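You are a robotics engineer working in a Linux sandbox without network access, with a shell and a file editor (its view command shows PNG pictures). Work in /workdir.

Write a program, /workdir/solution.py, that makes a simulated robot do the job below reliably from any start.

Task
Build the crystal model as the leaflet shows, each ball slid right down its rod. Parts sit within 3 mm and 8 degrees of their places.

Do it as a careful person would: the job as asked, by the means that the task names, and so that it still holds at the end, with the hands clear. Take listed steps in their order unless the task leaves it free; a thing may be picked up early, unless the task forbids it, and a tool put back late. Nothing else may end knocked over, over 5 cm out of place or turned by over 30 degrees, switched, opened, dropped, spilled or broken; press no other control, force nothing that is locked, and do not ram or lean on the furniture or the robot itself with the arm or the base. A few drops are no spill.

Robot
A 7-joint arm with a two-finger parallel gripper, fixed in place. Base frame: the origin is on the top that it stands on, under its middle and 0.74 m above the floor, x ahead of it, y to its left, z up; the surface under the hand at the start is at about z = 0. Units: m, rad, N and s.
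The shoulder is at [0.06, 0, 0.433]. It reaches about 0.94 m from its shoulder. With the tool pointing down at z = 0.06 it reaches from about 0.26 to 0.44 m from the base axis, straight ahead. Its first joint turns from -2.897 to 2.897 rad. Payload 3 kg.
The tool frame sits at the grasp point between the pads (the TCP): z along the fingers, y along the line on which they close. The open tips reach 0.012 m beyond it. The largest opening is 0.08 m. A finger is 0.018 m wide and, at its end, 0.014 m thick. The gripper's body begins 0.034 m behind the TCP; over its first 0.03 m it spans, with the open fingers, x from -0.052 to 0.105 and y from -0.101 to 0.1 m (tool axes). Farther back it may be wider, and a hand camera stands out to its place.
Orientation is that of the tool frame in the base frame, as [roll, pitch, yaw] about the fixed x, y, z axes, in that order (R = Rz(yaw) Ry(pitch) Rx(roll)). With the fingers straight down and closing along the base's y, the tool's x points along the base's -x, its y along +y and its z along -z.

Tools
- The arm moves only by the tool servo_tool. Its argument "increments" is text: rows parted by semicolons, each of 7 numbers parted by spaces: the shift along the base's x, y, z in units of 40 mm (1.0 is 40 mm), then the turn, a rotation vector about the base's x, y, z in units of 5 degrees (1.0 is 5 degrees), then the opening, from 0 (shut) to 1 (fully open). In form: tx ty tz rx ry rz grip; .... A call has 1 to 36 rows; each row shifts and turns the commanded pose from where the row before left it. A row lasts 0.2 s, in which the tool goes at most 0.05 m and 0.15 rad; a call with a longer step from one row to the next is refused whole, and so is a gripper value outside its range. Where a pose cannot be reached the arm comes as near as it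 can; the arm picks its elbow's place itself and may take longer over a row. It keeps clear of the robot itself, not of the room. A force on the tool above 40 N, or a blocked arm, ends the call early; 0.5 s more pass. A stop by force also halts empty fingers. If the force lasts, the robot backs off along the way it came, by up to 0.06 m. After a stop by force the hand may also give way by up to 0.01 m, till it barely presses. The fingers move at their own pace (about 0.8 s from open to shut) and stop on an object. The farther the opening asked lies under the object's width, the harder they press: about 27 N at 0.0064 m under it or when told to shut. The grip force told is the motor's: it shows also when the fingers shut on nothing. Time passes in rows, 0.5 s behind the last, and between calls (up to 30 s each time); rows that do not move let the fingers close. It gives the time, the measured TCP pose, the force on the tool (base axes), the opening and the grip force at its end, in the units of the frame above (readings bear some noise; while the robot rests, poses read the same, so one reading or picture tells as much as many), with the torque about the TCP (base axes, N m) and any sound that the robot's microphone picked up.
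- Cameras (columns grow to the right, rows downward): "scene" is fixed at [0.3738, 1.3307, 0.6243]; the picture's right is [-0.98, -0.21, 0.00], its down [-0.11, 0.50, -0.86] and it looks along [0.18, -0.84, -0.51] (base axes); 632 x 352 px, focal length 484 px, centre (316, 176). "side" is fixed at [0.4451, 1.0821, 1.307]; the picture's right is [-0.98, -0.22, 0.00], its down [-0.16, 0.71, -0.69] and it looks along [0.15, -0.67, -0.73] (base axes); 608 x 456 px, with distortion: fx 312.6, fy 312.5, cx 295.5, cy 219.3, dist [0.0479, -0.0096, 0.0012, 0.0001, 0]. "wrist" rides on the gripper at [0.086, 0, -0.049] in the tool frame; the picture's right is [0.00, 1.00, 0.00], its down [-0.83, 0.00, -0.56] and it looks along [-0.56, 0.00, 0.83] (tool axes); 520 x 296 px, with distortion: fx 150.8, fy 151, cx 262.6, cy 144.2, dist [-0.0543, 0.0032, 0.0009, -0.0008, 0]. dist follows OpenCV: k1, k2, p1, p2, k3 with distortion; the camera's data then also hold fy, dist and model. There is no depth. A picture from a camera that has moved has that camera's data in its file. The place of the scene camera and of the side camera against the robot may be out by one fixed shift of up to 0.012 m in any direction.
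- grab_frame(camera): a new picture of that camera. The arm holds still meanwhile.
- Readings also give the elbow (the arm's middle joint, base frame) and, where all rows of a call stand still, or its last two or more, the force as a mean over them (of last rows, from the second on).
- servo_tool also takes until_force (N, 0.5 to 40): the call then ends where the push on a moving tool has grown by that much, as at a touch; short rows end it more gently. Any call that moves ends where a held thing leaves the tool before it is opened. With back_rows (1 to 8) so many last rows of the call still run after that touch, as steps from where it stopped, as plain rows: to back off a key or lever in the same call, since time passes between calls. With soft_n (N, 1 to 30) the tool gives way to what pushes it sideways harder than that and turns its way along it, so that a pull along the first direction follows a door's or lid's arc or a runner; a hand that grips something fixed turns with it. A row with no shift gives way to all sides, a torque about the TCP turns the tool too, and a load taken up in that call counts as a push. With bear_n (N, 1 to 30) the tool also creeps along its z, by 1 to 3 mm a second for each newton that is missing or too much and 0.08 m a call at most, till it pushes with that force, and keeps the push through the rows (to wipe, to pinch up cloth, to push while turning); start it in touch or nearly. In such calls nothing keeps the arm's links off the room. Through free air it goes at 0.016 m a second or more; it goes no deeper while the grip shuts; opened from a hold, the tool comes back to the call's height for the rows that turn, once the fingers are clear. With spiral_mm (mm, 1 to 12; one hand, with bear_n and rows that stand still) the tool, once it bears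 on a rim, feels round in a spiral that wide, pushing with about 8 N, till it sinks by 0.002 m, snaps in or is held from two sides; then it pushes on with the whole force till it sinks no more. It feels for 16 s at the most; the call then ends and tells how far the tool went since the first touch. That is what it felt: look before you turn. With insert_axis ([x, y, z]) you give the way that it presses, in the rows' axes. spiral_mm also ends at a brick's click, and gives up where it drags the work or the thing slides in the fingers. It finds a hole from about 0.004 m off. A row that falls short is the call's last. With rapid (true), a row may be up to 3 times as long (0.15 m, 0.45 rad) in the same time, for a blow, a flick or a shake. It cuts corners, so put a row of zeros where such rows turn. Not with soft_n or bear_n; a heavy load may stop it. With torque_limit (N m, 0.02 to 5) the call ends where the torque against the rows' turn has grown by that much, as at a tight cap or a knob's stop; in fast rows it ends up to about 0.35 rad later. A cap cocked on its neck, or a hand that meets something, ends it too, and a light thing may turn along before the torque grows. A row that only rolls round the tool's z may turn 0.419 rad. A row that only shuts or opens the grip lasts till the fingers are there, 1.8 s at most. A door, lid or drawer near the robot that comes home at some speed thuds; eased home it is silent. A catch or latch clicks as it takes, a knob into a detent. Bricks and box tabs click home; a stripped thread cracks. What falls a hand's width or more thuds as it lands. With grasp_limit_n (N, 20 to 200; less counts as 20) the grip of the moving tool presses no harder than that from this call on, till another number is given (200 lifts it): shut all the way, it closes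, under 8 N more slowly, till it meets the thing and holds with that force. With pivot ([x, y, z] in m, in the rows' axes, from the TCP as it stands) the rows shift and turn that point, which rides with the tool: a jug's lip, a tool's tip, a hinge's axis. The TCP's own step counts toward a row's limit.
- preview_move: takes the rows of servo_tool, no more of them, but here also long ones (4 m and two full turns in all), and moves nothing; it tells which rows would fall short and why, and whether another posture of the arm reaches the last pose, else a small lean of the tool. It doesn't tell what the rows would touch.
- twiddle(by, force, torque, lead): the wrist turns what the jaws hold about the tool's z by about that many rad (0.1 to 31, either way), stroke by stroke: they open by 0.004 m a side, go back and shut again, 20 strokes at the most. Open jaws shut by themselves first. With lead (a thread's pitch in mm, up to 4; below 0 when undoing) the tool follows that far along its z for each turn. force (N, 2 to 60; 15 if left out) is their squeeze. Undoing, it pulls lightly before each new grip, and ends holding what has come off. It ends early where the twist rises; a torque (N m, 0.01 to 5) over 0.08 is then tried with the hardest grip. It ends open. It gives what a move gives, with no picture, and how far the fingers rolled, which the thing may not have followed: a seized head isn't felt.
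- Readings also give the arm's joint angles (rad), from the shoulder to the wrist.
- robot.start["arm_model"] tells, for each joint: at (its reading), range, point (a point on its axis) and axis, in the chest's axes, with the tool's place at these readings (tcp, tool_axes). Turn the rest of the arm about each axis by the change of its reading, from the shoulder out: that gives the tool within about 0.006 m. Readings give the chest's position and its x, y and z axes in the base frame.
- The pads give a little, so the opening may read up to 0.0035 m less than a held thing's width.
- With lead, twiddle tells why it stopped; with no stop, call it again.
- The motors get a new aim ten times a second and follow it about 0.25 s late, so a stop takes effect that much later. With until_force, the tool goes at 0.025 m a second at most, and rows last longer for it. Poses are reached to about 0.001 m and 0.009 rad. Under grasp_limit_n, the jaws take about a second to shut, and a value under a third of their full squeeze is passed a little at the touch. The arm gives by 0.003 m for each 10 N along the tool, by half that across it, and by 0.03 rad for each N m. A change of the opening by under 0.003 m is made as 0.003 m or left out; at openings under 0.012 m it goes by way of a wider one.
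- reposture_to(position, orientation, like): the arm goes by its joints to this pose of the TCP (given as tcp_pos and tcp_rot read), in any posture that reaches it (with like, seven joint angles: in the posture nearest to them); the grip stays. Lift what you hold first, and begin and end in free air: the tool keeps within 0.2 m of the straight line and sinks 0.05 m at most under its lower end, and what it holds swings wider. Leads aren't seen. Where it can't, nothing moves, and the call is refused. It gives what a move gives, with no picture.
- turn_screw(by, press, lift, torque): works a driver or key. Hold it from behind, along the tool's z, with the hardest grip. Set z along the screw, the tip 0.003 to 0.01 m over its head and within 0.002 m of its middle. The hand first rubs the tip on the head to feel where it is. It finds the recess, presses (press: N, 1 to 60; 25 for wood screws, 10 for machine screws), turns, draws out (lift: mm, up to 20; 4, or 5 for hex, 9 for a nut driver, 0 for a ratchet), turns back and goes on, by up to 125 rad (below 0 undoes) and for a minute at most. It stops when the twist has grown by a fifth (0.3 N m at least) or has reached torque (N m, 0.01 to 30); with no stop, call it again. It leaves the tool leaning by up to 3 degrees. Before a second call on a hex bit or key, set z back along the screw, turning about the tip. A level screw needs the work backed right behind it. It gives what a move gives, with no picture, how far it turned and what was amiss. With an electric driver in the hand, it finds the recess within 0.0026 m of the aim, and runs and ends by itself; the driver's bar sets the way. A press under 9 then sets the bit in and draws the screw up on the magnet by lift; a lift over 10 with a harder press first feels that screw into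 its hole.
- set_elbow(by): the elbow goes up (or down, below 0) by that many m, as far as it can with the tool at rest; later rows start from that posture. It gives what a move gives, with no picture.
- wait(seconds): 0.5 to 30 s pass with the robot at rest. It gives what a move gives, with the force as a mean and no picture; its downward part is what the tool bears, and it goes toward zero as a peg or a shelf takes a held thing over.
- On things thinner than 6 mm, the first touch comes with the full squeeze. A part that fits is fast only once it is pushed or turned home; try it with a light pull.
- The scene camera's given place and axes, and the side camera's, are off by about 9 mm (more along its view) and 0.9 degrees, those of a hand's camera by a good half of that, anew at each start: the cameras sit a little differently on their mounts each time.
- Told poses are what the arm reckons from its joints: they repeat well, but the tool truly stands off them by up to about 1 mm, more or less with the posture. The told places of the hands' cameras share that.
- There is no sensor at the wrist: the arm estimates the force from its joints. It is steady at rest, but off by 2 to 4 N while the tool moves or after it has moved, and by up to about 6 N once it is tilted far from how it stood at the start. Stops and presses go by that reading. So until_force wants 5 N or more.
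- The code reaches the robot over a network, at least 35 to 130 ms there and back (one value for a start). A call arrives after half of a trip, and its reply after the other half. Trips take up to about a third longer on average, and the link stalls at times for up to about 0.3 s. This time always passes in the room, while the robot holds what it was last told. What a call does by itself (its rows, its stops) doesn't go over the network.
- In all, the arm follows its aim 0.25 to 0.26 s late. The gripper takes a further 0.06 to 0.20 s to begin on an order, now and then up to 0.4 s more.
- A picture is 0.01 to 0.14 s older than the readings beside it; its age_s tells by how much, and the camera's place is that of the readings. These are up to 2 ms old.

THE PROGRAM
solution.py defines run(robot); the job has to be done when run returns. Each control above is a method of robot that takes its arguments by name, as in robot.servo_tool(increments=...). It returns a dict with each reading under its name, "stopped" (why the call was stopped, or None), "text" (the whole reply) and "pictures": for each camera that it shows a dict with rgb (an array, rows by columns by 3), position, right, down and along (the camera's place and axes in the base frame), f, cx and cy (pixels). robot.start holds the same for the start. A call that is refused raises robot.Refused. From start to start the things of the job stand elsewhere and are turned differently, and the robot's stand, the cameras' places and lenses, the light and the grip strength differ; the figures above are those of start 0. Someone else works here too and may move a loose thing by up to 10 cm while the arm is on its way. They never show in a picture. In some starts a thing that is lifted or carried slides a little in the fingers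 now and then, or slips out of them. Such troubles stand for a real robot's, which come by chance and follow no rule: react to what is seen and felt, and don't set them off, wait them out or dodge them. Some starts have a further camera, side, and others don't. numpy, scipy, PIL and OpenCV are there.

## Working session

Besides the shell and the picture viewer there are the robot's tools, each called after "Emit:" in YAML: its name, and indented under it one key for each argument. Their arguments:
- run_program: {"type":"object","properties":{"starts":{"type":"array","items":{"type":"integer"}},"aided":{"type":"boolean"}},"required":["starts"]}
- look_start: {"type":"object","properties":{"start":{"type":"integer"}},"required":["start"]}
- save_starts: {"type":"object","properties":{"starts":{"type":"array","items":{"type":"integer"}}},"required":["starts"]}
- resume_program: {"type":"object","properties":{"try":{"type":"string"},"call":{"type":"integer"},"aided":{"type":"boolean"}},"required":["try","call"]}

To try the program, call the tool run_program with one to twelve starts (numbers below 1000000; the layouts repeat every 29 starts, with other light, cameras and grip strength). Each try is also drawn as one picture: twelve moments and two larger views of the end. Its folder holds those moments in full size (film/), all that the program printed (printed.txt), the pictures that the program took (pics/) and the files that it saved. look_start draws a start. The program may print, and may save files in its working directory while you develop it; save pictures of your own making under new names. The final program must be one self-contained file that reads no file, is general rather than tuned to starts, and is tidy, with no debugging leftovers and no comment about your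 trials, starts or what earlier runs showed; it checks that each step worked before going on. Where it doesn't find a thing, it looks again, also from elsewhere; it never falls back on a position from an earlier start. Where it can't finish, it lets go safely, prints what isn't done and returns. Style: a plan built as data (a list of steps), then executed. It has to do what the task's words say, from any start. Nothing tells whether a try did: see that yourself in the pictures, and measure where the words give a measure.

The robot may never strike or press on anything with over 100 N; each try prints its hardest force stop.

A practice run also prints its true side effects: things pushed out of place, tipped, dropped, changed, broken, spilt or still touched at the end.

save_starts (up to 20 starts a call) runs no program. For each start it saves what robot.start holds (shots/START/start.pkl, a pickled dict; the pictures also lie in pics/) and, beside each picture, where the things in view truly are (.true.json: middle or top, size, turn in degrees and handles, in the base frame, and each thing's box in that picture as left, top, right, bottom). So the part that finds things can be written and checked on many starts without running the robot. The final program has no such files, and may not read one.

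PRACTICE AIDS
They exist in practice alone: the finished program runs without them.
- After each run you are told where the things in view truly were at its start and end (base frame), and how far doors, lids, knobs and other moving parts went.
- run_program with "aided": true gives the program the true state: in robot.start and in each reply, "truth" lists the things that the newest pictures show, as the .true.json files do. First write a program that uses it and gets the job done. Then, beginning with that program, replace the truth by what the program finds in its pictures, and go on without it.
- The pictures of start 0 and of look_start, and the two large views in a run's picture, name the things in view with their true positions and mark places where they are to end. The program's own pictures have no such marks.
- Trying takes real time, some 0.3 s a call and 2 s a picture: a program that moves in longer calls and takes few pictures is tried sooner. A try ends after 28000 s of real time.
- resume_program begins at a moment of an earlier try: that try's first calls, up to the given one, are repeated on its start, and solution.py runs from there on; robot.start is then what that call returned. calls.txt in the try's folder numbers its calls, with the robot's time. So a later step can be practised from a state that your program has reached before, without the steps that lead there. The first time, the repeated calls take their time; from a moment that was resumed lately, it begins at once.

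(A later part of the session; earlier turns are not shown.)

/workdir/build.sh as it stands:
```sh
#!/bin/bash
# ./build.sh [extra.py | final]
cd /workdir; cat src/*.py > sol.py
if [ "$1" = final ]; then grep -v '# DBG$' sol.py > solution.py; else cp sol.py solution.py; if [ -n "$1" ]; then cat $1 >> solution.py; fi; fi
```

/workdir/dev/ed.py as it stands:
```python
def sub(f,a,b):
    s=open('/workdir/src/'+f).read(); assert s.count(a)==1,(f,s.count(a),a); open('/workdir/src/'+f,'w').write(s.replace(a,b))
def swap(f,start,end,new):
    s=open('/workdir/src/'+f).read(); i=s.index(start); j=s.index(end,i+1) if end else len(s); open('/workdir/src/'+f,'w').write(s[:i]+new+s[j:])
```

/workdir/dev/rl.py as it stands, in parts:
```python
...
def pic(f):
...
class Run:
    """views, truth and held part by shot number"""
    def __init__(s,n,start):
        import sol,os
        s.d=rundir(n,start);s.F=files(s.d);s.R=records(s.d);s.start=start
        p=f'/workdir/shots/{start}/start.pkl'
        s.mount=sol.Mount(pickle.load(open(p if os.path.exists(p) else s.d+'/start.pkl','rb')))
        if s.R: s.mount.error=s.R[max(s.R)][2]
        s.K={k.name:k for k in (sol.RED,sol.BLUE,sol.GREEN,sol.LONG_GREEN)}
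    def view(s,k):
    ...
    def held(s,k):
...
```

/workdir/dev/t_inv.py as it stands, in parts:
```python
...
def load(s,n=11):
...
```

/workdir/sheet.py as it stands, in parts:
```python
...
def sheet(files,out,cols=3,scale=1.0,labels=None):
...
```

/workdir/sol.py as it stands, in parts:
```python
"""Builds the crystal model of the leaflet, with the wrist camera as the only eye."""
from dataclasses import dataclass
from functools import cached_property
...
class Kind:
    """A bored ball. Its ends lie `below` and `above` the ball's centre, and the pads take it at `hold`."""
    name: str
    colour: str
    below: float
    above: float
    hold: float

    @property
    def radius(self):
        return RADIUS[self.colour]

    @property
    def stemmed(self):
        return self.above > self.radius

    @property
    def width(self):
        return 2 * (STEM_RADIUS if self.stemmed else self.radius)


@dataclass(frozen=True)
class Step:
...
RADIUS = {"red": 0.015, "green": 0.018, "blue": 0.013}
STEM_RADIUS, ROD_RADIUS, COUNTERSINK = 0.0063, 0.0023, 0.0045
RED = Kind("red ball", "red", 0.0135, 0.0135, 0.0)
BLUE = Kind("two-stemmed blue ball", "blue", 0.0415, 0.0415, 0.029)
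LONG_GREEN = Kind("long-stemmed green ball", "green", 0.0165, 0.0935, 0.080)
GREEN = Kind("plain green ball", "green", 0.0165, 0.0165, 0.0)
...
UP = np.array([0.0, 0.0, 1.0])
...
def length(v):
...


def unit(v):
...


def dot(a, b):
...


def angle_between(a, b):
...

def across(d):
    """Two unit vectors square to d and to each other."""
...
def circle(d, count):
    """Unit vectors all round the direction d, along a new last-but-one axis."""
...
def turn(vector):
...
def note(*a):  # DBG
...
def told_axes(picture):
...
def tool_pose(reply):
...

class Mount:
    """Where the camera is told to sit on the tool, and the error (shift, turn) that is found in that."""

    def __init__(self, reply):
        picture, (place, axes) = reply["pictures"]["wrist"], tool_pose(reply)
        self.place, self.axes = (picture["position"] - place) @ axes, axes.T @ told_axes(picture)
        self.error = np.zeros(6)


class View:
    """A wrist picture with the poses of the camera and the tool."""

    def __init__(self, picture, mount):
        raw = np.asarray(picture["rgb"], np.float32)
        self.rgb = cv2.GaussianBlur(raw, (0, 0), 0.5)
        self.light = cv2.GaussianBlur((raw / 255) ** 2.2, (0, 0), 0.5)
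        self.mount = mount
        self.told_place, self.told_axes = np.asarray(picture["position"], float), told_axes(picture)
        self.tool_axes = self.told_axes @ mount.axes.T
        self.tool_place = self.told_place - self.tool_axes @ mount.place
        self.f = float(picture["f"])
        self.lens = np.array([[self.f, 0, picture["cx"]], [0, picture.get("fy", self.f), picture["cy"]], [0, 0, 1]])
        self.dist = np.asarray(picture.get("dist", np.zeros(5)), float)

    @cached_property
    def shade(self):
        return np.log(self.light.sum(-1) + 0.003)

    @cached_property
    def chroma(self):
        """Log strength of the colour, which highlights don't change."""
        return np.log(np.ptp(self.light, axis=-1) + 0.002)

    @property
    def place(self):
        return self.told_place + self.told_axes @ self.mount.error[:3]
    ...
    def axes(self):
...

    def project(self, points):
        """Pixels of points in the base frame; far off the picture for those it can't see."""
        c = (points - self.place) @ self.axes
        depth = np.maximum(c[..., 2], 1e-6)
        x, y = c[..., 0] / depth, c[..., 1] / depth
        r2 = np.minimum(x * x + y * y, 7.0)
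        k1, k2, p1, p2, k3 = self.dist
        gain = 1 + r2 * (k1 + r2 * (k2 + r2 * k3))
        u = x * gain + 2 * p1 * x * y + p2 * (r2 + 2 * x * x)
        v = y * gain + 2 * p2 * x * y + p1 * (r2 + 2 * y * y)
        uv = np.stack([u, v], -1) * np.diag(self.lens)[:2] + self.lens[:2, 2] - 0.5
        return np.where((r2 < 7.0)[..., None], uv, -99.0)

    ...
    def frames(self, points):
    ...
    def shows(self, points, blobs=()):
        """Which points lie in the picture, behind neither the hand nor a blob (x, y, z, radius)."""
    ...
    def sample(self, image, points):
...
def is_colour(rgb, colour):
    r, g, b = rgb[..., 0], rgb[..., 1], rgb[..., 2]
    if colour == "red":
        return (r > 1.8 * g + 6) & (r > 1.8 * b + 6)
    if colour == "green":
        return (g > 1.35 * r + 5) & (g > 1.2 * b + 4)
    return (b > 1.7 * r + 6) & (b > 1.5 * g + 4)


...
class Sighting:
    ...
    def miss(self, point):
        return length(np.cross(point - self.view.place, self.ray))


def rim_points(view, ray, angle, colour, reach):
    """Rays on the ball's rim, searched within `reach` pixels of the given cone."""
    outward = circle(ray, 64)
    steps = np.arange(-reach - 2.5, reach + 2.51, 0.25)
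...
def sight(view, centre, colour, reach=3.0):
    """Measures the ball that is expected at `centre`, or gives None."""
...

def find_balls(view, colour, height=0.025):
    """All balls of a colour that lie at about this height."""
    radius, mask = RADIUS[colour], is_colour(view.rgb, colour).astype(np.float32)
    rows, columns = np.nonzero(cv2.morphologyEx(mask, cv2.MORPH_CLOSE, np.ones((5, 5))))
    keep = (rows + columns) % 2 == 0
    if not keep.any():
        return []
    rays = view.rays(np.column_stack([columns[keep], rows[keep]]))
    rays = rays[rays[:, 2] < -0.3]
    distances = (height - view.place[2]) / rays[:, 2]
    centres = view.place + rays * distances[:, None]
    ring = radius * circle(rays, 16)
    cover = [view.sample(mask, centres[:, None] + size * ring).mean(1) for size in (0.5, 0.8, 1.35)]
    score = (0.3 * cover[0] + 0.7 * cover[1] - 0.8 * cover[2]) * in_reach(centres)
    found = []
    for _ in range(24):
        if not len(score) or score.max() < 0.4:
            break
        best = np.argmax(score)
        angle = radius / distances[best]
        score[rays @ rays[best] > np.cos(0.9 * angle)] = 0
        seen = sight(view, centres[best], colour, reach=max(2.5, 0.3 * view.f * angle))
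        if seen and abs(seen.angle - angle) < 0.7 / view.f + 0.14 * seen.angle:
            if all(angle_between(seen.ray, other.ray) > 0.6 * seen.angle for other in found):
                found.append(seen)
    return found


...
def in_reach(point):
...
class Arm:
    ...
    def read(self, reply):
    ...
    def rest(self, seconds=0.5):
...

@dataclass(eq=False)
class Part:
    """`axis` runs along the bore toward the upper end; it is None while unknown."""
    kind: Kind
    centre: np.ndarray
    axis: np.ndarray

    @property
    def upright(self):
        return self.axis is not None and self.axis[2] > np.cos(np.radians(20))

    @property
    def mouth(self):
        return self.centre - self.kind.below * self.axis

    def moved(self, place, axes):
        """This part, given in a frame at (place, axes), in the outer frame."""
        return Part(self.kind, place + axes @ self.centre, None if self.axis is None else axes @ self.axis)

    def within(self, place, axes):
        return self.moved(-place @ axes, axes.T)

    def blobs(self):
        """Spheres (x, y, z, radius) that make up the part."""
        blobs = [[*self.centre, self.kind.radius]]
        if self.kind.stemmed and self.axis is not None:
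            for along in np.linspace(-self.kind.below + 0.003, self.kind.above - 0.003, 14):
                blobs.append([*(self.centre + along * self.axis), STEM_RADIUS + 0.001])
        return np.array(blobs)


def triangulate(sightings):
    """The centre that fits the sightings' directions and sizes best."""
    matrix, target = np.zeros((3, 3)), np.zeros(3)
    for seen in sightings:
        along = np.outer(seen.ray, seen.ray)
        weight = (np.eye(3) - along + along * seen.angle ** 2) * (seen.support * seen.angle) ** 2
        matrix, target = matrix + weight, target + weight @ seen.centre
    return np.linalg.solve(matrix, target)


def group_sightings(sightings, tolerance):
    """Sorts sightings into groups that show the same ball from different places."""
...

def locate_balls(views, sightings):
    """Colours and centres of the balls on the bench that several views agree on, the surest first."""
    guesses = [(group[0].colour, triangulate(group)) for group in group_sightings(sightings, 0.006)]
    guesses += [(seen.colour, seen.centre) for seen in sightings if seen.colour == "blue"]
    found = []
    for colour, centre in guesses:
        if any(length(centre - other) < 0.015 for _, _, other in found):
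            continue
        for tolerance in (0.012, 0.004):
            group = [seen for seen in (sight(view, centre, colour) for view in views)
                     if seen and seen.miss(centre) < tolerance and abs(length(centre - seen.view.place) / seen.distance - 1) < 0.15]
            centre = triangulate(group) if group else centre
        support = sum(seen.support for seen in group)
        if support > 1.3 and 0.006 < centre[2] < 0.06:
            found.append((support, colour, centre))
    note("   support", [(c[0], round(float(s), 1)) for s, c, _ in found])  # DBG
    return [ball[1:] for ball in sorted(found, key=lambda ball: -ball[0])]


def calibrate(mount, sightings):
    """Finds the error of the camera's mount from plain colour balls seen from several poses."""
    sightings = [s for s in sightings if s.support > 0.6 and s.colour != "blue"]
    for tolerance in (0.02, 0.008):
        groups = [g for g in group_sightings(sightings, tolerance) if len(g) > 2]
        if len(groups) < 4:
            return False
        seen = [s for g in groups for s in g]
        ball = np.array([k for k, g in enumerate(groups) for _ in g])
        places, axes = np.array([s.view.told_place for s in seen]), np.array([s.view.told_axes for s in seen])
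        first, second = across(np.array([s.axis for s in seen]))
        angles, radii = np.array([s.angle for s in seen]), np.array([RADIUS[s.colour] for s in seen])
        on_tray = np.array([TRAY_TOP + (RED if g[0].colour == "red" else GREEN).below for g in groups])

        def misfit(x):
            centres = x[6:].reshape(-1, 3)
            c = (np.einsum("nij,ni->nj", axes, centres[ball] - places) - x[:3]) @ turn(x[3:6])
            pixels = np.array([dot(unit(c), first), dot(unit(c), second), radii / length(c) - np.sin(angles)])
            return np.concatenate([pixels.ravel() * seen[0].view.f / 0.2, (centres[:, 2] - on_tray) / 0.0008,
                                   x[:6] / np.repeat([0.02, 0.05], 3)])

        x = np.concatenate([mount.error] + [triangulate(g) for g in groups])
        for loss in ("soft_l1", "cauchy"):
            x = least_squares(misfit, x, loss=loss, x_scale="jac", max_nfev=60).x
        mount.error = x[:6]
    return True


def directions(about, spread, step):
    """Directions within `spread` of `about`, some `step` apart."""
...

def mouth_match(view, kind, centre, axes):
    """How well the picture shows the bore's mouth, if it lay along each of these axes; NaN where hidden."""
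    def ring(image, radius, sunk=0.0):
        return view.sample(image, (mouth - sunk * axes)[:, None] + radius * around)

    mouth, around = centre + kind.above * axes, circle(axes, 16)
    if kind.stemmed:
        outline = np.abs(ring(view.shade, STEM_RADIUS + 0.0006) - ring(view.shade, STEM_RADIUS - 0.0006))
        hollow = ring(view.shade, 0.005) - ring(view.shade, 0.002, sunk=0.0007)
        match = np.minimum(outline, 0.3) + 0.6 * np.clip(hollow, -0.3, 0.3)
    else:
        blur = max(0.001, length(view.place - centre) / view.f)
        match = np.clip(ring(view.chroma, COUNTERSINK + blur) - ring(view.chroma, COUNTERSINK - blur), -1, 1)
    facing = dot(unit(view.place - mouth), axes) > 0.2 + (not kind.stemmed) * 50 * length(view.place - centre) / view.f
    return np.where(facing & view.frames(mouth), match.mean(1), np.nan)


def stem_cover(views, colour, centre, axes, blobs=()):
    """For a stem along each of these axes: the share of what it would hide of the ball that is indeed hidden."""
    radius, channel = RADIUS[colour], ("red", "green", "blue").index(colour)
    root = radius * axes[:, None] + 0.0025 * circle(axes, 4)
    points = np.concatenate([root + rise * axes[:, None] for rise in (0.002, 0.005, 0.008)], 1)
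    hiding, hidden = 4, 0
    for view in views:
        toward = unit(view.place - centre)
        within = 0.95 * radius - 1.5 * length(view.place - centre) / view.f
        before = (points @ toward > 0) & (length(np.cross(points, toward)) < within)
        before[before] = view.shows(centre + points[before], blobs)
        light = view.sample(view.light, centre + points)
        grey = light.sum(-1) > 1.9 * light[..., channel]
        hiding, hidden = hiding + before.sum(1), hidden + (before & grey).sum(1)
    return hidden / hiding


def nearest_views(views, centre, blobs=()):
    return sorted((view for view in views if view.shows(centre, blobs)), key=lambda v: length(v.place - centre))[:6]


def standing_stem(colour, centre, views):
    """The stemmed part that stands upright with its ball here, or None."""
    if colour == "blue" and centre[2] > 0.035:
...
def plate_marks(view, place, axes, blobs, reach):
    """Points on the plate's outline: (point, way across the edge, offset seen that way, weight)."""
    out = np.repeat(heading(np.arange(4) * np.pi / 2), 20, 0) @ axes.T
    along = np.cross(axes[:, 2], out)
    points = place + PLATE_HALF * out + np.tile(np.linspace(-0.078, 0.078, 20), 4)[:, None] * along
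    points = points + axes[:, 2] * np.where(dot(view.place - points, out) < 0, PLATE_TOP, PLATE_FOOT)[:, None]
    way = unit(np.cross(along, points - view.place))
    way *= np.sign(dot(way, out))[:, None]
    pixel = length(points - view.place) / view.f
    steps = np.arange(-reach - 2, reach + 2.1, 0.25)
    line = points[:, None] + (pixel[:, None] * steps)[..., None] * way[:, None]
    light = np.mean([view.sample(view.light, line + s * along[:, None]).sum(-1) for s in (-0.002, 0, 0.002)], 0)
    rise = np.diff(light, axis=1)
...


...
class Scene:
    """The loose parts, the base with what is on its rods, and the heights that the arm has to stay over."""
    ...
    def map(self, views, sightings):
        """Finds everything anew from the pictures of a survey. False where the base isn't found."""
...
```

View /tmp/a.png

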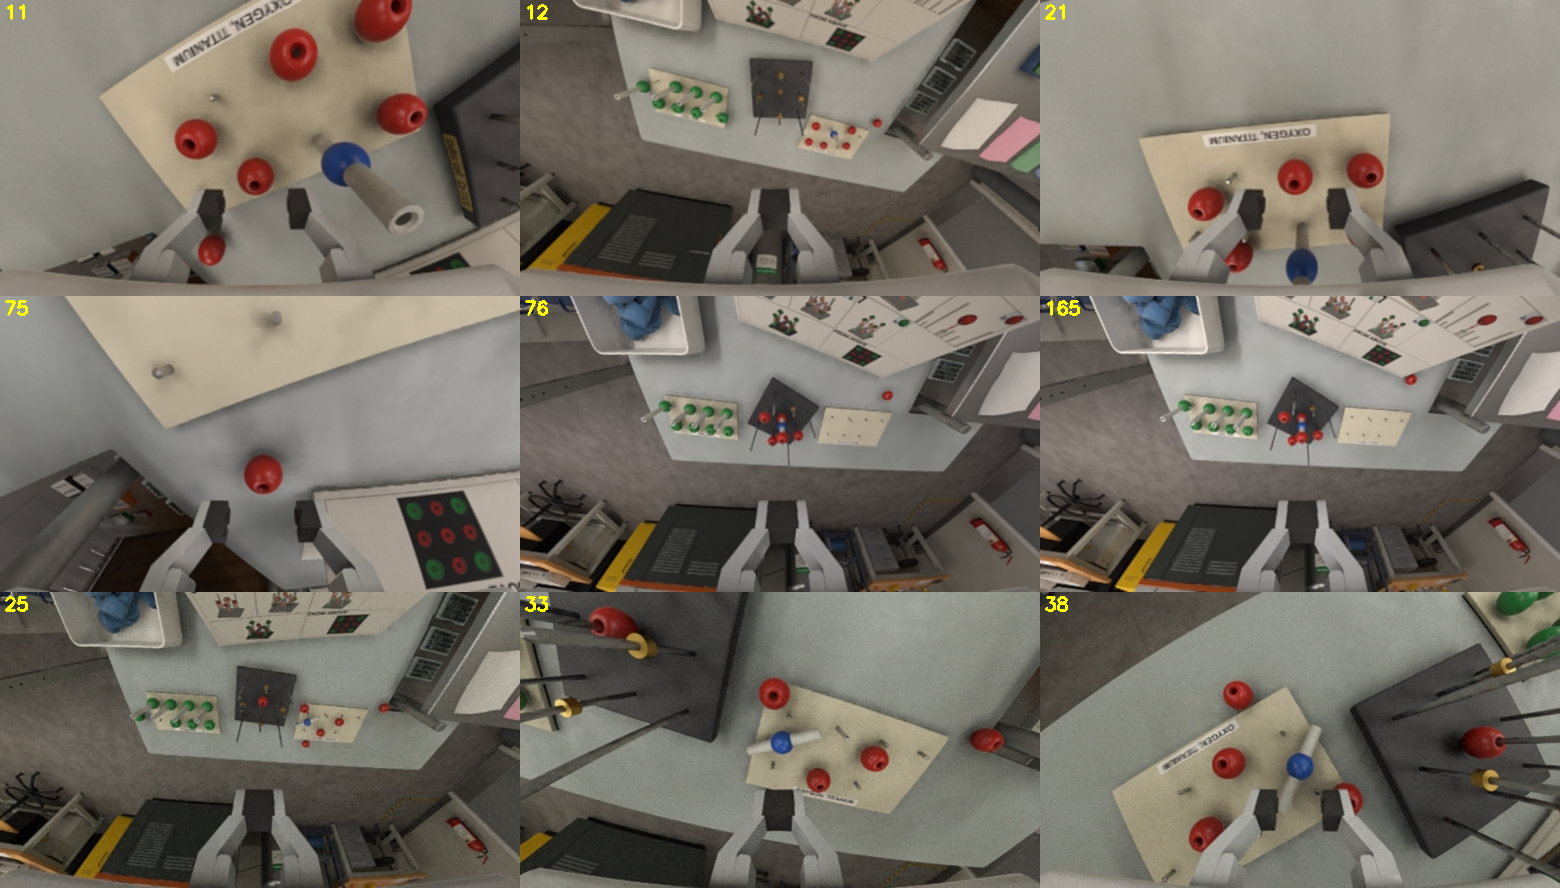

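```bash
cd /workdir && cp -r src /workdir/dev/src_ctx3 && python - <<'E'
import sys;sys.path.insert(0,'dev')
from ed import *
swap('b_view.py','class Mount:','    @cached_property\n    def shade','''class Mount:
    """How the camera's told pose follows from the tool's, and the `error` (shift, turn) that is found in it."""

    def __init__(self):
        self.slopes, self.offsets, self.turns = [0.1 * np.eye(6)[3:]], [np.zeros(3)], []
        self.place, self.shift, self.axes = np.zeros(3), np.zeros(3), np.eye(3)
        self.error = np.zeros(6)

    def learn(self, picture, place, axes):
        """The camera is told to be at `place` on the tool, and off that by one `shift` in the base frame."""
        self.slopes.append(np.hstack([axes, np.eye(3)]))
        self.offsets.append(picture["position"] - place)
        self.turns.append(axes.T @ told_axes(picture))
        fit = np.linalg.lstsq(np.vstack(self.slopes), np.concatenate(self.offsets), rcond=None)[0]
        self.place, self.shift, self.axes = fit[:3], fit[3:], Rotation.from_matrix(self.turns).mean().as_matrix()


class View:
    """A wrist picture with the poses of the camera and the tool."""

    def __init__(self, picture, mount):
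        raw = np.asarray(picture["rgb"], np.float32)
        self.rgb = cv2.GaussianBlur(raw, (0, 0), 0.5)
        self.light = cv2.GaussianBlur((raw / 255) ** 2.2, (0, 0), 0.5)
        self.mount = mount
        self.position, self.told_axes = np.asarray(picture["position"], float), told_axes(picture)
        self.f = float(picture["f"])
        self.lens = np.array([[self.f, 0, picture["cx"]], [0, picture.get("fy", self.f), picture["cy"]], [0, 0, 1]])
        self.dist = np.asarray(picture.get("dist", np.zeros(5)), float)

    @cached_property
    def masks(self):
        return {colour: is_colour(self.rgb, colour).astype(np.float32) for colour in RADIUS}

''')
sub('b_view.py','''    @property
    def place(self):''','''    @property
    def told_place(self):
        return self.position - self.mount.shift

    @property
    def tool_axes(self):
        return self.told_axes @ self.mount.axes.T

    @property
    def tool_place(self):
        return self.told_place - self.tool_axes @ self.mount.place

    @property
    def place(self):''')
sub('b_view.py','''    def project(self, points):''','''    def pixel(self, points):
        """The width of a pixel at these points."""
        return length(points - self.place) / self.f

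    def project(self, points):''')
sub('b_view.py','return (b > 1.7 * r + 6) & (b > 1.5 * g + 4)','return (b > 1.4 * r + 6) & (b > 1.25 * g + 4)')
swap('b_view.py','def find_balls(',None,'''def ball_cover(view, centres, colour):
    """How well the colour fills the outline of a ball at each of these places, and ends there."""
    ring = RADIUS[colour] * circle(unit(centres - view.place), 16)
    cover = [view.sample(view.masks[colour], centres[:, None] + size * ring).mean(1) for size in (0.5, 0.8, 1.35)]
    return 0.3 * cover[0] + 0.7 * cover[1] - 0.8 * cover[2]


def find_balls(view, colour, height=0.025):
    """All balls of a colour that lie at about this height."""
    rows, columns = np.nonzero(cv2.morphologyEx(view.masks[colour], cv2.MORPH_CLOSE, np.ones((7, 7))))
    keep = (rows + columns) % 2 == 0
    if not keep.any():
        return []
    rays = view.rays(np.column_stack([columns[keep], rows[keep]]))
    rays = rays[rays[:, 2] < -0.3]
    distances = (height - view.place[2]) / rays[:, 2]
    centres = view.place + rays * distances[:, None]
    score, found = ball_cover(view, centres, colour) * in_reach(centres), []
    for _ in range(24):
        if score.max(initial=0) < 0.4:
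            break
        best = np.argmax(score)
        angle = RADIUS[colour] / distances[best]
        score[rays @ rays[best] > np.cos(0.9 * angle)] = 0
        seen = sight(view, centres[best], colour, reach=max(2.5, 0.3 * view.f * angle))
        if seen and abs(seen.angle - angle) < 0.7 / view.f + 0.14 * seen.angle:
            if all(angle_between(seen.ray, other.ray) > 0.6 * seen.angle for other in found):
                found.append(seen)
    return found
''')
sub('f_base.py','''    way *= np.sign(dot(way, out))[:, None]
    pixel = length(points - view.place) / view.f''','''    way *= np.sign(dot(way, out))[:, None]
    pixel = view.pixel(points)''')
sub('f_base.py','''    pixel = length(points - view.place) / view.f
    steps = np.arange(-reach - 1''','''    pixel = view.pixel(points)
    steps = np.arange(-reach - 1''')
s=open('dev/rl.py').read()
s=s.replace("""        s.mount=sol.Mount(pickle.load(open(p if os.path.exists(p) else s.d+'/start.pkl','rb')))
        if s.R: s.mount.error=s.R[max(s.R)][2]
""","""        s.mount=sol.Mount()
        if s.R and len(s.R[1])>6:
            for k in sorted(s.R): s.mount.learn(pic(s.F[k]),*s.R[k][6])
        else:
            st=pickle.load(open(p,'rb'));s.mount.learn(st['pictures']['wrist'],*sol.tool_pose(st))
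        if s.R: s.mount.error=s.R[max(s.R)][2]
""")
open('dev/rl.py','w').write(s)
E
./build.sh; cat > dev/t_blue.py <<'E'
import sys;sys.path.insert(0,'/workdir/dev')
from rl import *
import sol
from sol import *
sol.note=lambda *a:None
np.set_printoptions(precision=3,suppress=True,linewidth=200)
for s in (5,13,0,1,3,23,24):
  r=Run(10,s);V=[r.view(k) for k in range(2,10)]
  c=np.array([t for k in range(2,10) for t in r.R[k][1] if 'blue' in t['name']][0]['centre'])
  F=[find_balls(v,'blue',0.04) for v in V]
  G=[sight(v,c,'blue') for v in V]
  print(s,[g and round(float(g.support),2) for g in G],[[round(float(x.support),2) for x in f] for f in F],[(b[1]-c)*1000 for b in locate_balls(V,sum(F,[]))])
E
python dev/t_blue.py
```

```text
5 [0.62, None, 0.59, 0.48, 0.69, 0.78, 0.7, 0.56] [[], [0.38], [0.64, 0.45, 0.59, 0.47], [], [0.75], [0.78, 0.41, 0.45], [0.41, 0.53, 0.39, 0.7, 0.45, 0.36], [0.36, 0.64, 0.47, 0.47, 0.48, 0.56]] [array([ 0.655,  0.322, -0.537]), array([ 0.656,  0.314, -0.517])]
13 [0.58, None, 0.62, 0.48, 0.77, 0.72, 0.53, 0.64] [[], [0.38], [0.38, 0.62], [], [0.77], [0.45, 0.69], [0.53, 0.47, 0.34, 0.53, 0.36], [0.64]] [array([ 0.039, -0.356,  0.279]), array([ 0.033, -0.353,  0.265])]
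0 [0.62, None, 0.62, 0.61, 0.78, 0.72, 0.67, 0.66] [[0.5, 0.64], [0.47], [0.56, 0.61, 0.44, 0.45, 0.59], [0.61], [0.81], [0.41, 0.73, 0.34], [0.53, 0.36, 0.45, 0.67, 0.34, 0.52], [0.41, 0.64, 0.48, 0.48, 0.47, 0.66, 0.38, 0.66]] [array([ 2.314, -0.802, -0.555])]
1 [0.59, None, 0.58, 0.58, None, 0.83, 0.66, 0.62] [[0.59], [], [0.42, 0.45, 0.62, 0.41], [0.58], [], [0.81, 0.34, 0.36], [0.52, 0.38, 0.41, 0.38, 0.66, 0.42], [0.62, 0.48, 0.47, 0.61]] [array([-1.591,  1.367, -0.368])]
3 [0.62, None, 0.59, 0.5, 0.69, 0.78, 0.66, 0.61] [[], [0.36, 0.39], [0.62, 0.59, 0.42, 0.42, 0.59], [], [0.48, 0.69, 0.45], [0.42, 0.75, 0.44, 0.36], [0.56, 0.47, 0.38, 0.66, 0.38], [0.55, 0.45, 0.56, 0.45, 0.48, 0.5]] [array([-0.251,  1.841, -0.42 ]), array([0.073, 1.642, 0.021])]
23 [0.66, None, 0.55, 0.38, 0.89, 0.72, 0.64, 0.5] [[], [0.39, 0.45], [], [], [0.45], [0.45, 0.73, 0.38, 0.41, 0.41, 0.41, 0.39], [0.44, 0.39, 0.66, 0.53, 0.34], []] [array([ 0.562, -1.001, -0.535]), array([ 0.561, -0.998, -0.536]), array([ 0.559, -1.003, -0.54 ])]
24 [0.7, None, 0.61, 0.58, 0.59, 0.73, 0.67, 0.61] [[0.7], [], [0.61, 0.42, 0.41], [0.58], [], [0.73, 0.56, 0.38, 0.34], [0.52, 0.55, 0.56, 0.47, 0.45, 0.67, 0.41, 0.5, 0.38], [0.56, 0.61, 0.44]] [array([-0.897,  0.337, -0.613])]
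```

```bash
cd /workdir && python - <<'E'
import sys;sys.path.insert(0,'dev')
from ed import *
swap('e_parts.py','@dataclass(eq=False)','def triangulate','''@dataclass(eq=False)
class Part:
    """`axis` runs along the bore toward the upper end (None while unknown); the pads take it `hold` along that."""
    kind: Kind
    centre: np.ndarray
    axis: np.ndarray
    hold: float = 0.0

    @property
    def upright(self):
        return self.axis is not None and self.axis[2] > np.cos(np.radians(12 if self.kind.stemmed else 20))

    @property
    def mouth(self):
        return self.centre - self.kind.below * self.axis

    @property
    def grip_point(self):
        return self.centre + self.hold * self.axis if self.hold else self.centre

    @property
    def width(self):
        return 2 * (STEM_RADIUS if self.hold else self.kind.radius)

    def moved(self, place, axes):
        """This part, given in a frame at (place, axes), in the outer frame."""
        return replace(self, centre=place + axes @ self.centre, axis=None if self.axis is None else axes @ self.axis)

    def within(self, place, axes):
        return self.moved(-place @ axes, axes.T)

    def blobs(self):
        """Spheres (x, y, z, radius) that make up the part."""
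        blobs = [[*self.centre, self.kind.radius]]
        if self.kind.stemmed and self.axis is not None:
            for along in np.linspace(-self.kind.below + 0.003, self.kind.above - 0.003, 14):
                blobs.append([*(self.centre + along * self.axis), STEM_RADIUS + 0.001])
        return np.array(blobs)


''')
swap('e_parts.py','def locate_balls','def calibrate','''def locate_ball(views, colour, centre):
    """Refines the centre of a ball that is about there; gives it with the views' total support."""
    for tolerance in (0.012, 0.004):
        group = [seen for seen in (sight(view, centre, colour) for view in views) if seen and seen.fits(centre, tolerance)]
        centre = triangulate(group) if group else centre
    return centre, sum(seen.support for seen in group)


def locate_balls(views, sightings):
    """Colours and centres of the balls on the bench that several views agree on, the surest first."""
    guesses = [(group[0].colour, triangulate(group)) for group in group_sightings(sightings, 0.006)]
    guesses += [(seen.colour, seen.centre) for seen in sightings if seen.colour == "blue" and seen.support > 0.55]
    found = []
    for colour, guess in guesses:
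        others = np.array([other for _, _, other in found]).reshape(-1, 3)
        if length(others - guess).min(initial=1) > 0.015:
            centre, support = locate_ball(views, colour, guess)
            if support > 1.6 and 0.006 < centre[2] < 0.06 and length(others - centre).min(initial=1) > 0.015:
                found.append((support, colour, centre))
    note("   support", [(c[0], round(float(s), 1)) for s, c, _ in found])  # DBG
    return [ball[1:] for ball in sorted(found, key=lambda ball: -ball[0])]


''')
sub('b_view.py','''        return length(np.cross(point - self.view.place, self.ray))
''','''        return length(np.cross(point - self.view.place, self.ray))

    def fits(self, centre, tolerance):
        """Whether a ball at this centre has the direction and the size that were seen."""
        return self.miss(centre) < tolerance and abs(length(centre - self.view.place) / self.distance - 1) < 0.15
''')
sub('a_head.py','from dataclasses import dataclass','from dataclasses import dataclass, replace')
sub('a_head.py','''
    @property
    def width(self):
        return 2 * (STEM_RADIUS if self.stemmed else self.radius)
''','')
sub('a_head.py','STEM_RADIUS, ROD_RADIUS, COUNTERSINK = 0.0063, 0.0023, 0.0045','STEM_RADIUS, ROD_RADIUS, BORE_RADIUS = 0.0063, 0.0023, 0.003\nCOUNTERSINK_RADIUS, COUNTERSINK_DEPTH = 0.0045, 0.002')
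swap('e_parts.py','def mouth_match',None,'''def mouth_match(view, kind, centre, axes):
    """How well the picture shows the bore's mouth, if it lay along each of these axes; NaN where hidden."""
    mouth, around = (centre + kind.above * axes)[:, None], circle(axes, 16)
    eye = unit(view.place - mouth)
    facing = dot(eye, axes[:, None])
    if kind.stemmed:
        outer, inner, end = (view.sample(view.shade, mouth + radius * around)
                             for radius in (STEM_RADIUS + 0.0006, STEM_RADIUS - 0.0006, 0.005))
        hole = view.sample(view.shade, mouth - 0.0007 * axes[:, None] + 0.002 * around)
        match = np.minimum(np.abs(outer - inner), 0.3) + 0.6 * np.clip(end - hole, -0.3, 0.3)
    else:
        # The dark spot is what shows of the bore through the countersink.
        rim = COUNTERSINK_DEPTH * (eye / np.maximum(facing, 0.3)[..., None] - axes[:, None]) + BORE_RADIUS * around
        rim = mouth + rim * np.minimum(1, COUNTERSINK_RADIUS / length(rim))[..., None]
        out = 1.2 * view.pixel(centre) * unit(np.cross(np.roll(rim, -1, 1) - np.roll(rim, 1, 1), eye))
        match = np.clip(view.sample(view.chroma, rim + out) - view.sample(view.chroma, rim - out), -1, 1)
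    visible = facing > (0.2 if kind.stemmed else 0.35 + 70 * view.pixel(centre))
    return np.where((visible & view.frames(mouth))[:, 0], match.mean(1), np.nan)


def stem_match(views, kind, centre, axes, blobs=()):
    """For stems along each of these axes: the share of the ball that they hide as they should, less the rest."""
    channel = list(RADIUS).index(kind.colour)
    root = np.sqrt(kind.radius ** 2 - STEM_RADIUS ** 2)
    grid = np.stack(np.meshgrid(*2 * [np.linspace(-1, 1, 21)]), -1).reshape(-1, 2)
    grid = grid[length(grid) <= 1]
    score = np.zeros(len(axes))
    for view in views:
        eye, pixel = unit(view.place - centre), view.pixel(centre)
        disc = (kind.radius - 1.2 * pixel) * grid @ np.array(across(eye))
        disc = disc[view.shows(centre + disc + 0.7 * kind.radius * eye, blobs)]
        light = view.sample(view.light, centre + disc)
        grey = np.clip((0.52 - light[:, channel] / (light.sum(-1) + 1e-4)) / 0.1, -1, 1)
        for stems in [axes, -axes][:1 + (kind.below > kind.radius)]:
            side, facing = unit(np.cross(stems, eye)), (stems @ eye)[:, None]
            x, y = np.cross(eye, side) @ disc.T, np.abs(side @ disc.T)
            arc, slant = np.sqrt(np.maximum(STEM_RADIUS ** 2 - y * y, 0)), np.sqrt(1.0001 - facing ** 2)
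            inside = np.minimum(STEM_RADIUS - y, x - root * slant + facing * arc)
            inside = np.minimum(inside, kind.above * slant + facing * arc - x)
            score += (np.clip(0.5 + inside / pixel, 0, 1) * (facing > -0.3)) @ grey / len(grid)
    return score / max(len(views), 1)


def stem_outline(views, kind, centre, axes, blobs=()):
    """How clearly both sides of stems along each of these axes stand out from what lies behind."""
    along = np.linspace(kind.radius + 0.005, kind.above - 0.004, 8)
    along = np.concatenate([along, -along]) if kind.below > kind.radius else along
    points, total = centre + along[:, None] * axes[:, None], 0
    for view in views:
        side, blur = unit(np.cross(axes[:, None], points - view.place)), view.pixel(centre)
        steps = [np.abs(view.sample(view.shade, points + (edge + blur) * side)
                        - view.sample(view.shade, points + (edge - blur) * side)) for edge in (-STEM_RADIUS, STEM_RADIUS)]
        clear = view.shows(points, np.vstack([np.reshape(blobs, (-1, 4)), [*centre, kind.radius]]))
        total = total + np.where(clear, np.minimum(steps, 0.3).mean(0), 0.1).mean(1)
    return total / len(views)


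def nearest_views(views, centre, blobs=()):
    return sorted((view for view in views if view.shows(centre, blobs)), key=lambda v: length(v.place - centre))[:6]


def standing_stem(colour, centre, views):
    """The stemmed part that stands upright with its ball here, or None."""
    kind = {"blue": BLUE, "green": LONG_GREEN}.get(colour)
    if kind and centre[2] > kind.below - 0.004:
        axes = np.vstack([UP, directions(UP, np.radians(110), 0.3)])
        match = stem_match(nearest_views(views, centre), kind, centre, axes)
        note("   ss", colour, centre, match[0], match.max())  # DBG
        if match[0] > max(0.03, 0.7 * match.max()):
            return Part(kind, centre, UP)
    return None


def identify(colour, centre, views, blobs=()):
    """Tells which kind of part a ball belongs to, and how its bore lies."""
    views = nearest_views(views, centre, blobs)
    plain, stemmed = {"red": (RED, None), "green": (GREEN, LONG_GREEN), "blue": (None, BLUE)}[colour]
    if not views:
        return Part(plain or stemmed, centre, None)
    axes = directions(UP, np.radians(110), 0.07)
    if stemmed:
        match = stem_match(views, stemmed, centre, axes, blobs)
        note("   st", colour, centre, len(views), "stem", match.max(), axes[np.argmax(match)])  # DBG
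        if not plain or match.max() > 0.012:
            axes = directions(axes[np.argmax(match)], 0.3, 0.02)
            match = stem_match(views, stemmed, centre, axes, blobs) + 0.2 * stem_outline(views, stemmed, centre, axes, blobs)
            axis = axes[np.argmax(match)]
            return Part(stemmed, centre, axis if plain else axis * np.sign(axis[2]))
    match = np.array([mouth_match(view, plain, centre, sign * axes) for view in views for sign in (1, -1)])
    match = np.nansum(match, 0) / (np.isfinite(match).sum(0) + 1)
    axis = axes[np.argmax(match)] * np.sign(axes[np.argmax(match), 2])
    note("   id", colour, centre, len(views), "hole", match.max(), match[:12].max(), np.degrees(np.arccos(axis[2])))  # DBG
    if match.max() < 0.2:
        return Part(plain, centre, None)
    return Part(plain, centre, UP if axis[2] > np.cos(np.radians(15)) else axis)


def examine(view, held):
    """Measures anew a part that is in the hand (tool frame); None where its ball isn't seen."""
    kind, steps = held.kind, np.linspace(-1, 1, 41) * (0.02 + 0.8 * held.hold)
    shifts = np.stack(np.meshgrid(steps, 0, steps), -1).reshape(-1, 3)
    centres = view.tool_place + (held.centre + shifts) @ view.tool_axes.T
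    score = ball_cover(view, centres, kind.colour) * view.frames(centres) - 4 * length(shifts)
    seen = sight(view, centres[np.argmax(score)], kind.colour, 5.0)
    if not seen or length(seen.centre - centres[np.argmax(score)]) > 0.02:
        return None
    before = held.moved(view.tool_place, view.tool_axes)
    now = replace(before, centre=seen.centre)
    if held.hold:
        now.hold = length(before.grip_point - now.centre)
        now.axis = (before.grip_point - now.centre) / now.hold
    if now.axis is not None and (held.hold or not kind.stemmed):
        now.axis = bore_axis(view, now)
    return now.within(view.tool_place, view.tool_axes)


def bore_axis(view, part):
    """The bore's direction in a close view: the part's own, unless the mouth is clearly seen elsewhere."""
    kind, about = part.kind, part.axis
    if kind.stemmed:
        about = unit(about - (about @ view.tool_axes[:, 1]) * view.tool_axes[:, 1])
        axes = turn(np.arange(-0.008, 0.008, 0.0002)[:, None] / kind.above * view.tool_axes[:, 1]) @ about
    else:
        axes = directions(about, 0.7, 0.025)
    match = np.nan_to_num(mouth_match(view, kind, part.centre, axes))
    if match.max() < (0.28 if kind.stemmed else 0.45):
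        note("   no mouth", match.max())  # DBG
        return about
    near = length(axes - axes[np.argmax(match)]) * kind.above < 0.003
    axis = unit(np.maximum(match - 0.8 * match.max(), 0) * near @ axes)
    note("     mouth", match.max(), np.degrees((axis - about) @ view.tool_axes)[:2].round(1))  # DBG
    return axis if kind.stemmed or length(axis - about) > 0.06 else about
''')
E
./build.sh; cat > dev/t_id2.py <<'E'
import sys;sys.path.insert(0,'/workdir/dev')
from rl import *
import sol,time
from sol import *
out=[];sol.note=lambda *a:out.append(a)
np.set_printoptions(precision=3,suppress=True,linewidth=200)
def truth(r,ks):
    T={}
    for k in ks:
        for t in r.R[k][1]:
            if t['name'] in r.K: T[(t['name'],)+tuple(t['centre'])]=t
    return list(T.values())
def nearest(T,c,colour):
    T=[t for t in T if colour in t['name']]
    return min(T,key=lambda t:min(length(t['centre']-c),abs(length(t['centre']-c)-.0385)+.002 if 'long' in t['name'] else 9))
if __name__=='__main__':
  for n,s,k0 in [(10,5,2),(10,13,2),(10,13,25),(10,0,2),(10,1,2),(10,3,2),(10,23,2),(10,23,12),(10,24,2)]:
    r=Run(n,s);ks=range(k0,k0+8);V=[r.view(k) for k in ks];T=truth(r,ks);out.clear();t0=time.time()
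    S=[g for v in V for c,h in (("red", 0.02), ("green", 0.023), ("blue", 0.04)) for g in find_balls(v,c,h)]
    sc=Scene();sc.map(V,S);R={}
    for p in sc.parts:
        t=nearest(T,p.centre,p.kind.colour)
        if t['name']!=p.kind.name or p.upright!=(t['tilt'] in (0,180)): print('  BAD',t['name'],t['tilt'],p.kind.name,p.axis)
        elif not p.upright: print('  lying',t['name'],t['tilt'],t['yaw'],p.axis is not None and (np.degrees(np.arccos(p.axis[2])).round(),np.degrees(np.arctan2(p.axis[1],p.axis[0])).round()))
    for o in out:
        key=o[0].strip()
        if key in ('ss','st','id'):
            t=nearest(T,o[2],o[1]);R.setdefault((key,t['name'][:3],t['tilt']%180),[]).append({'ss':o[3],'st':o[-2],'id':o[-3]}[key])
    print(s,len(sc.parts),'%.0fs'%(time.time()-t0),' '.join('%s/%s/%d %.3f..%.3f'%(*k,min(v),max(v)) for k,v in sorted(R.items())))
E
python dev/t_id2.py | sed 's/np.float64//g'
```

```text
5 15 8s id/pla/0 0.588..0.644 id/red/0 0.312..0.543 ss/lon/0 0.124..0.155 ss/pla/0 -0.180..-0.162 ss/two/0 0.276..0.276 st/pla/0 0.000..0.000
  lying plain green ball 101 -169.0 ((85.0), (127.0))
13 15 8s id/pla/0 0.646..0.705 id/pla/101 0.319..0.319 id/red/0 0.425..0.633 ss/lon/0 0.121..0.149 ss/pla/0 -0.176..-0.153 ss/pla/101 -0.109..-0.109 ss/two/0 0.280..0.280 st/pla/0 0.000..0.000 st/pla/101 0.000..0.000
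  lying two-stemmed blue ball 99 -106.0 ((72.0), (173.0))
  lying plain green ball 101 -169.0 ((89.0), (-53.0))
13 14 8s id/pla/0 0.621..0.704 id/pla/101 0.347..0.347 id/red/0 0.443..0.607 ss/lon/0 0.120..0.147 ss/pla/0 -0.176..-0.151 ss/pla/101 -0.108..-0.108 st/pla/0 0.000..0.000 st/pla/101 0.000..0.000 st/two/99 0.045..0.045
  BAD plain green ball 0 long-stemmed green ball [-0.774  0.603 -0.193]
  BAD plain green ball 0 long-stemmed green ball [-0.488  0.873 -0.018]
0 15 9s id/pla/0 0.606..0.659 id/red/0 0.454..0.609 ss/lon/0 0.119..0.151 ss/pla/0 -0.171..-0.129 ss/two/0 0.274..0.274 st/pla/0 0.003..0.016
1 15 7s id/pla/0 0.716..0.784 id/red/0 0.570..0.731 ss/lon/0 0.124..0.158 ss/pla/0 -0.169..-0.149 ss/two/0 0.280..0.280 st/pla/0 0.000..0.000
3 15 7s id/pla/0 0.569..0.664 id/red/0 0.289..0.522 ss/lon/0 0.128..0.159 ss/pla/0 -0.166..-0.143 ss/two/0 0.272..0.272 st/pla/0 0.000..0.000
  lying red ball 80 -46.0 False
23 15 7s id/pla/0 0.479..0.607 id/red/0 0.416..0.478 id/red/80 0.099..0.099 ss/lon/0 0.123..0.161 ss/pla/0 -0.179..-0.160 ss/two/0 0.278..0.278 st/pla/0 0.000..0.000
  lying red ball 80 -46.0 False
23 15 7s id/pla/0 0.509..0.579 id/red/0 0.467..0.537 id/red/80 0.136..0.136 ss/lon/0 0.107..0.169 ss/pla/0 -0.175..-0.152 ss/two/0 0.294..0.294 st/pla/0 0.000..0.000
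  lying red ball 100 -102.0 False
24 15 8s id/pla/0 0.669..0.750 id/red/0 0.516..0.666 id/red/100 0.007..0.007 ss/lon/0 0.136..0.154 ss/pla/0 -0.182..-0.168 ss/two/0 0.274..0.274 st/pla/0 0.000..0.008
```

```bash
cd /workdir && cat > /tmp/t6.py <<'E'
import sys;sys.path.insert(0,'/workdir/dev')
from t_id2 import *
r=Run(10,13);ims=[]
for ks in (range(33,37),range(47,51)):
    V=[r.view(k) for k in ks];t=[t for t in truth(r,ks) if 'blue' in t['name']][0]
    c,sup=locate_ball(V,'blue',np.array(t['centre']));p=identify('blue',c,V)
    print(t,c,sup,p.axis,np.degrees(np.arccos(p.axis[2])),out[-1])
    for k,v in zip(ks,V):
        z=5;im=cv2.resize(cv2.imread(r.F[k]),None,fx=z,fy=z,interpolation=cv2.INTER_CUBIC)
        for a in (-.0415,.0415):
            for q in v.project(c+a*p.axis+.0063*circle(p.axis,12)): cv2.circle(im,tuple(((q+.5)*z).astype(int)),2,(0,255,255),-1)
        u=(v.project(c)*z).astype(int);ims.append(cv2.getRectSubPix(im,(440,440),tuple(map(float,u))))
sheet(ims,'/tmp/a.png',4,1)
E
python /tmp/t6.py
```

```text
{'name': 'two-stemmed blue ball', 'centre': [0.407, 0.639, 0.02], 'size': [0.026, 0.025, 0.083], 'yaw': -106.0, 'tilt': 99, 'foot_top_z': [-0.004, 0.044]} [0.408 0.639 0.021] 2.1875 [-0.973  0.157  0.167] 80.38214665893098 ('   st', 'blue', array([0.408, 0.639, 0.021]), 3, 'stem', np.float64(0.03027312048212653), array([-0.98 ,  0.114,  0.163]))
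{'name': 'two-stemmed blue ball', 'centre': [0.403, 0.64, 0.02], 'size': [0.026, 0.025, 0.083], 'yaw': -91.0, 'tilt': 81, 'foot_top_z': [-0.003, 0.044]} [0.403 0.64  0.021] 3.203125 [ 0.969 -0.122  0.213] 77.70701030251004 ('   st', 'blue', array([0.403, 0.64 , 0.021]), 3, 'stem', np.float64(0.11345110188273803), array([-0.97 ,  0.137, -0.201]))
```

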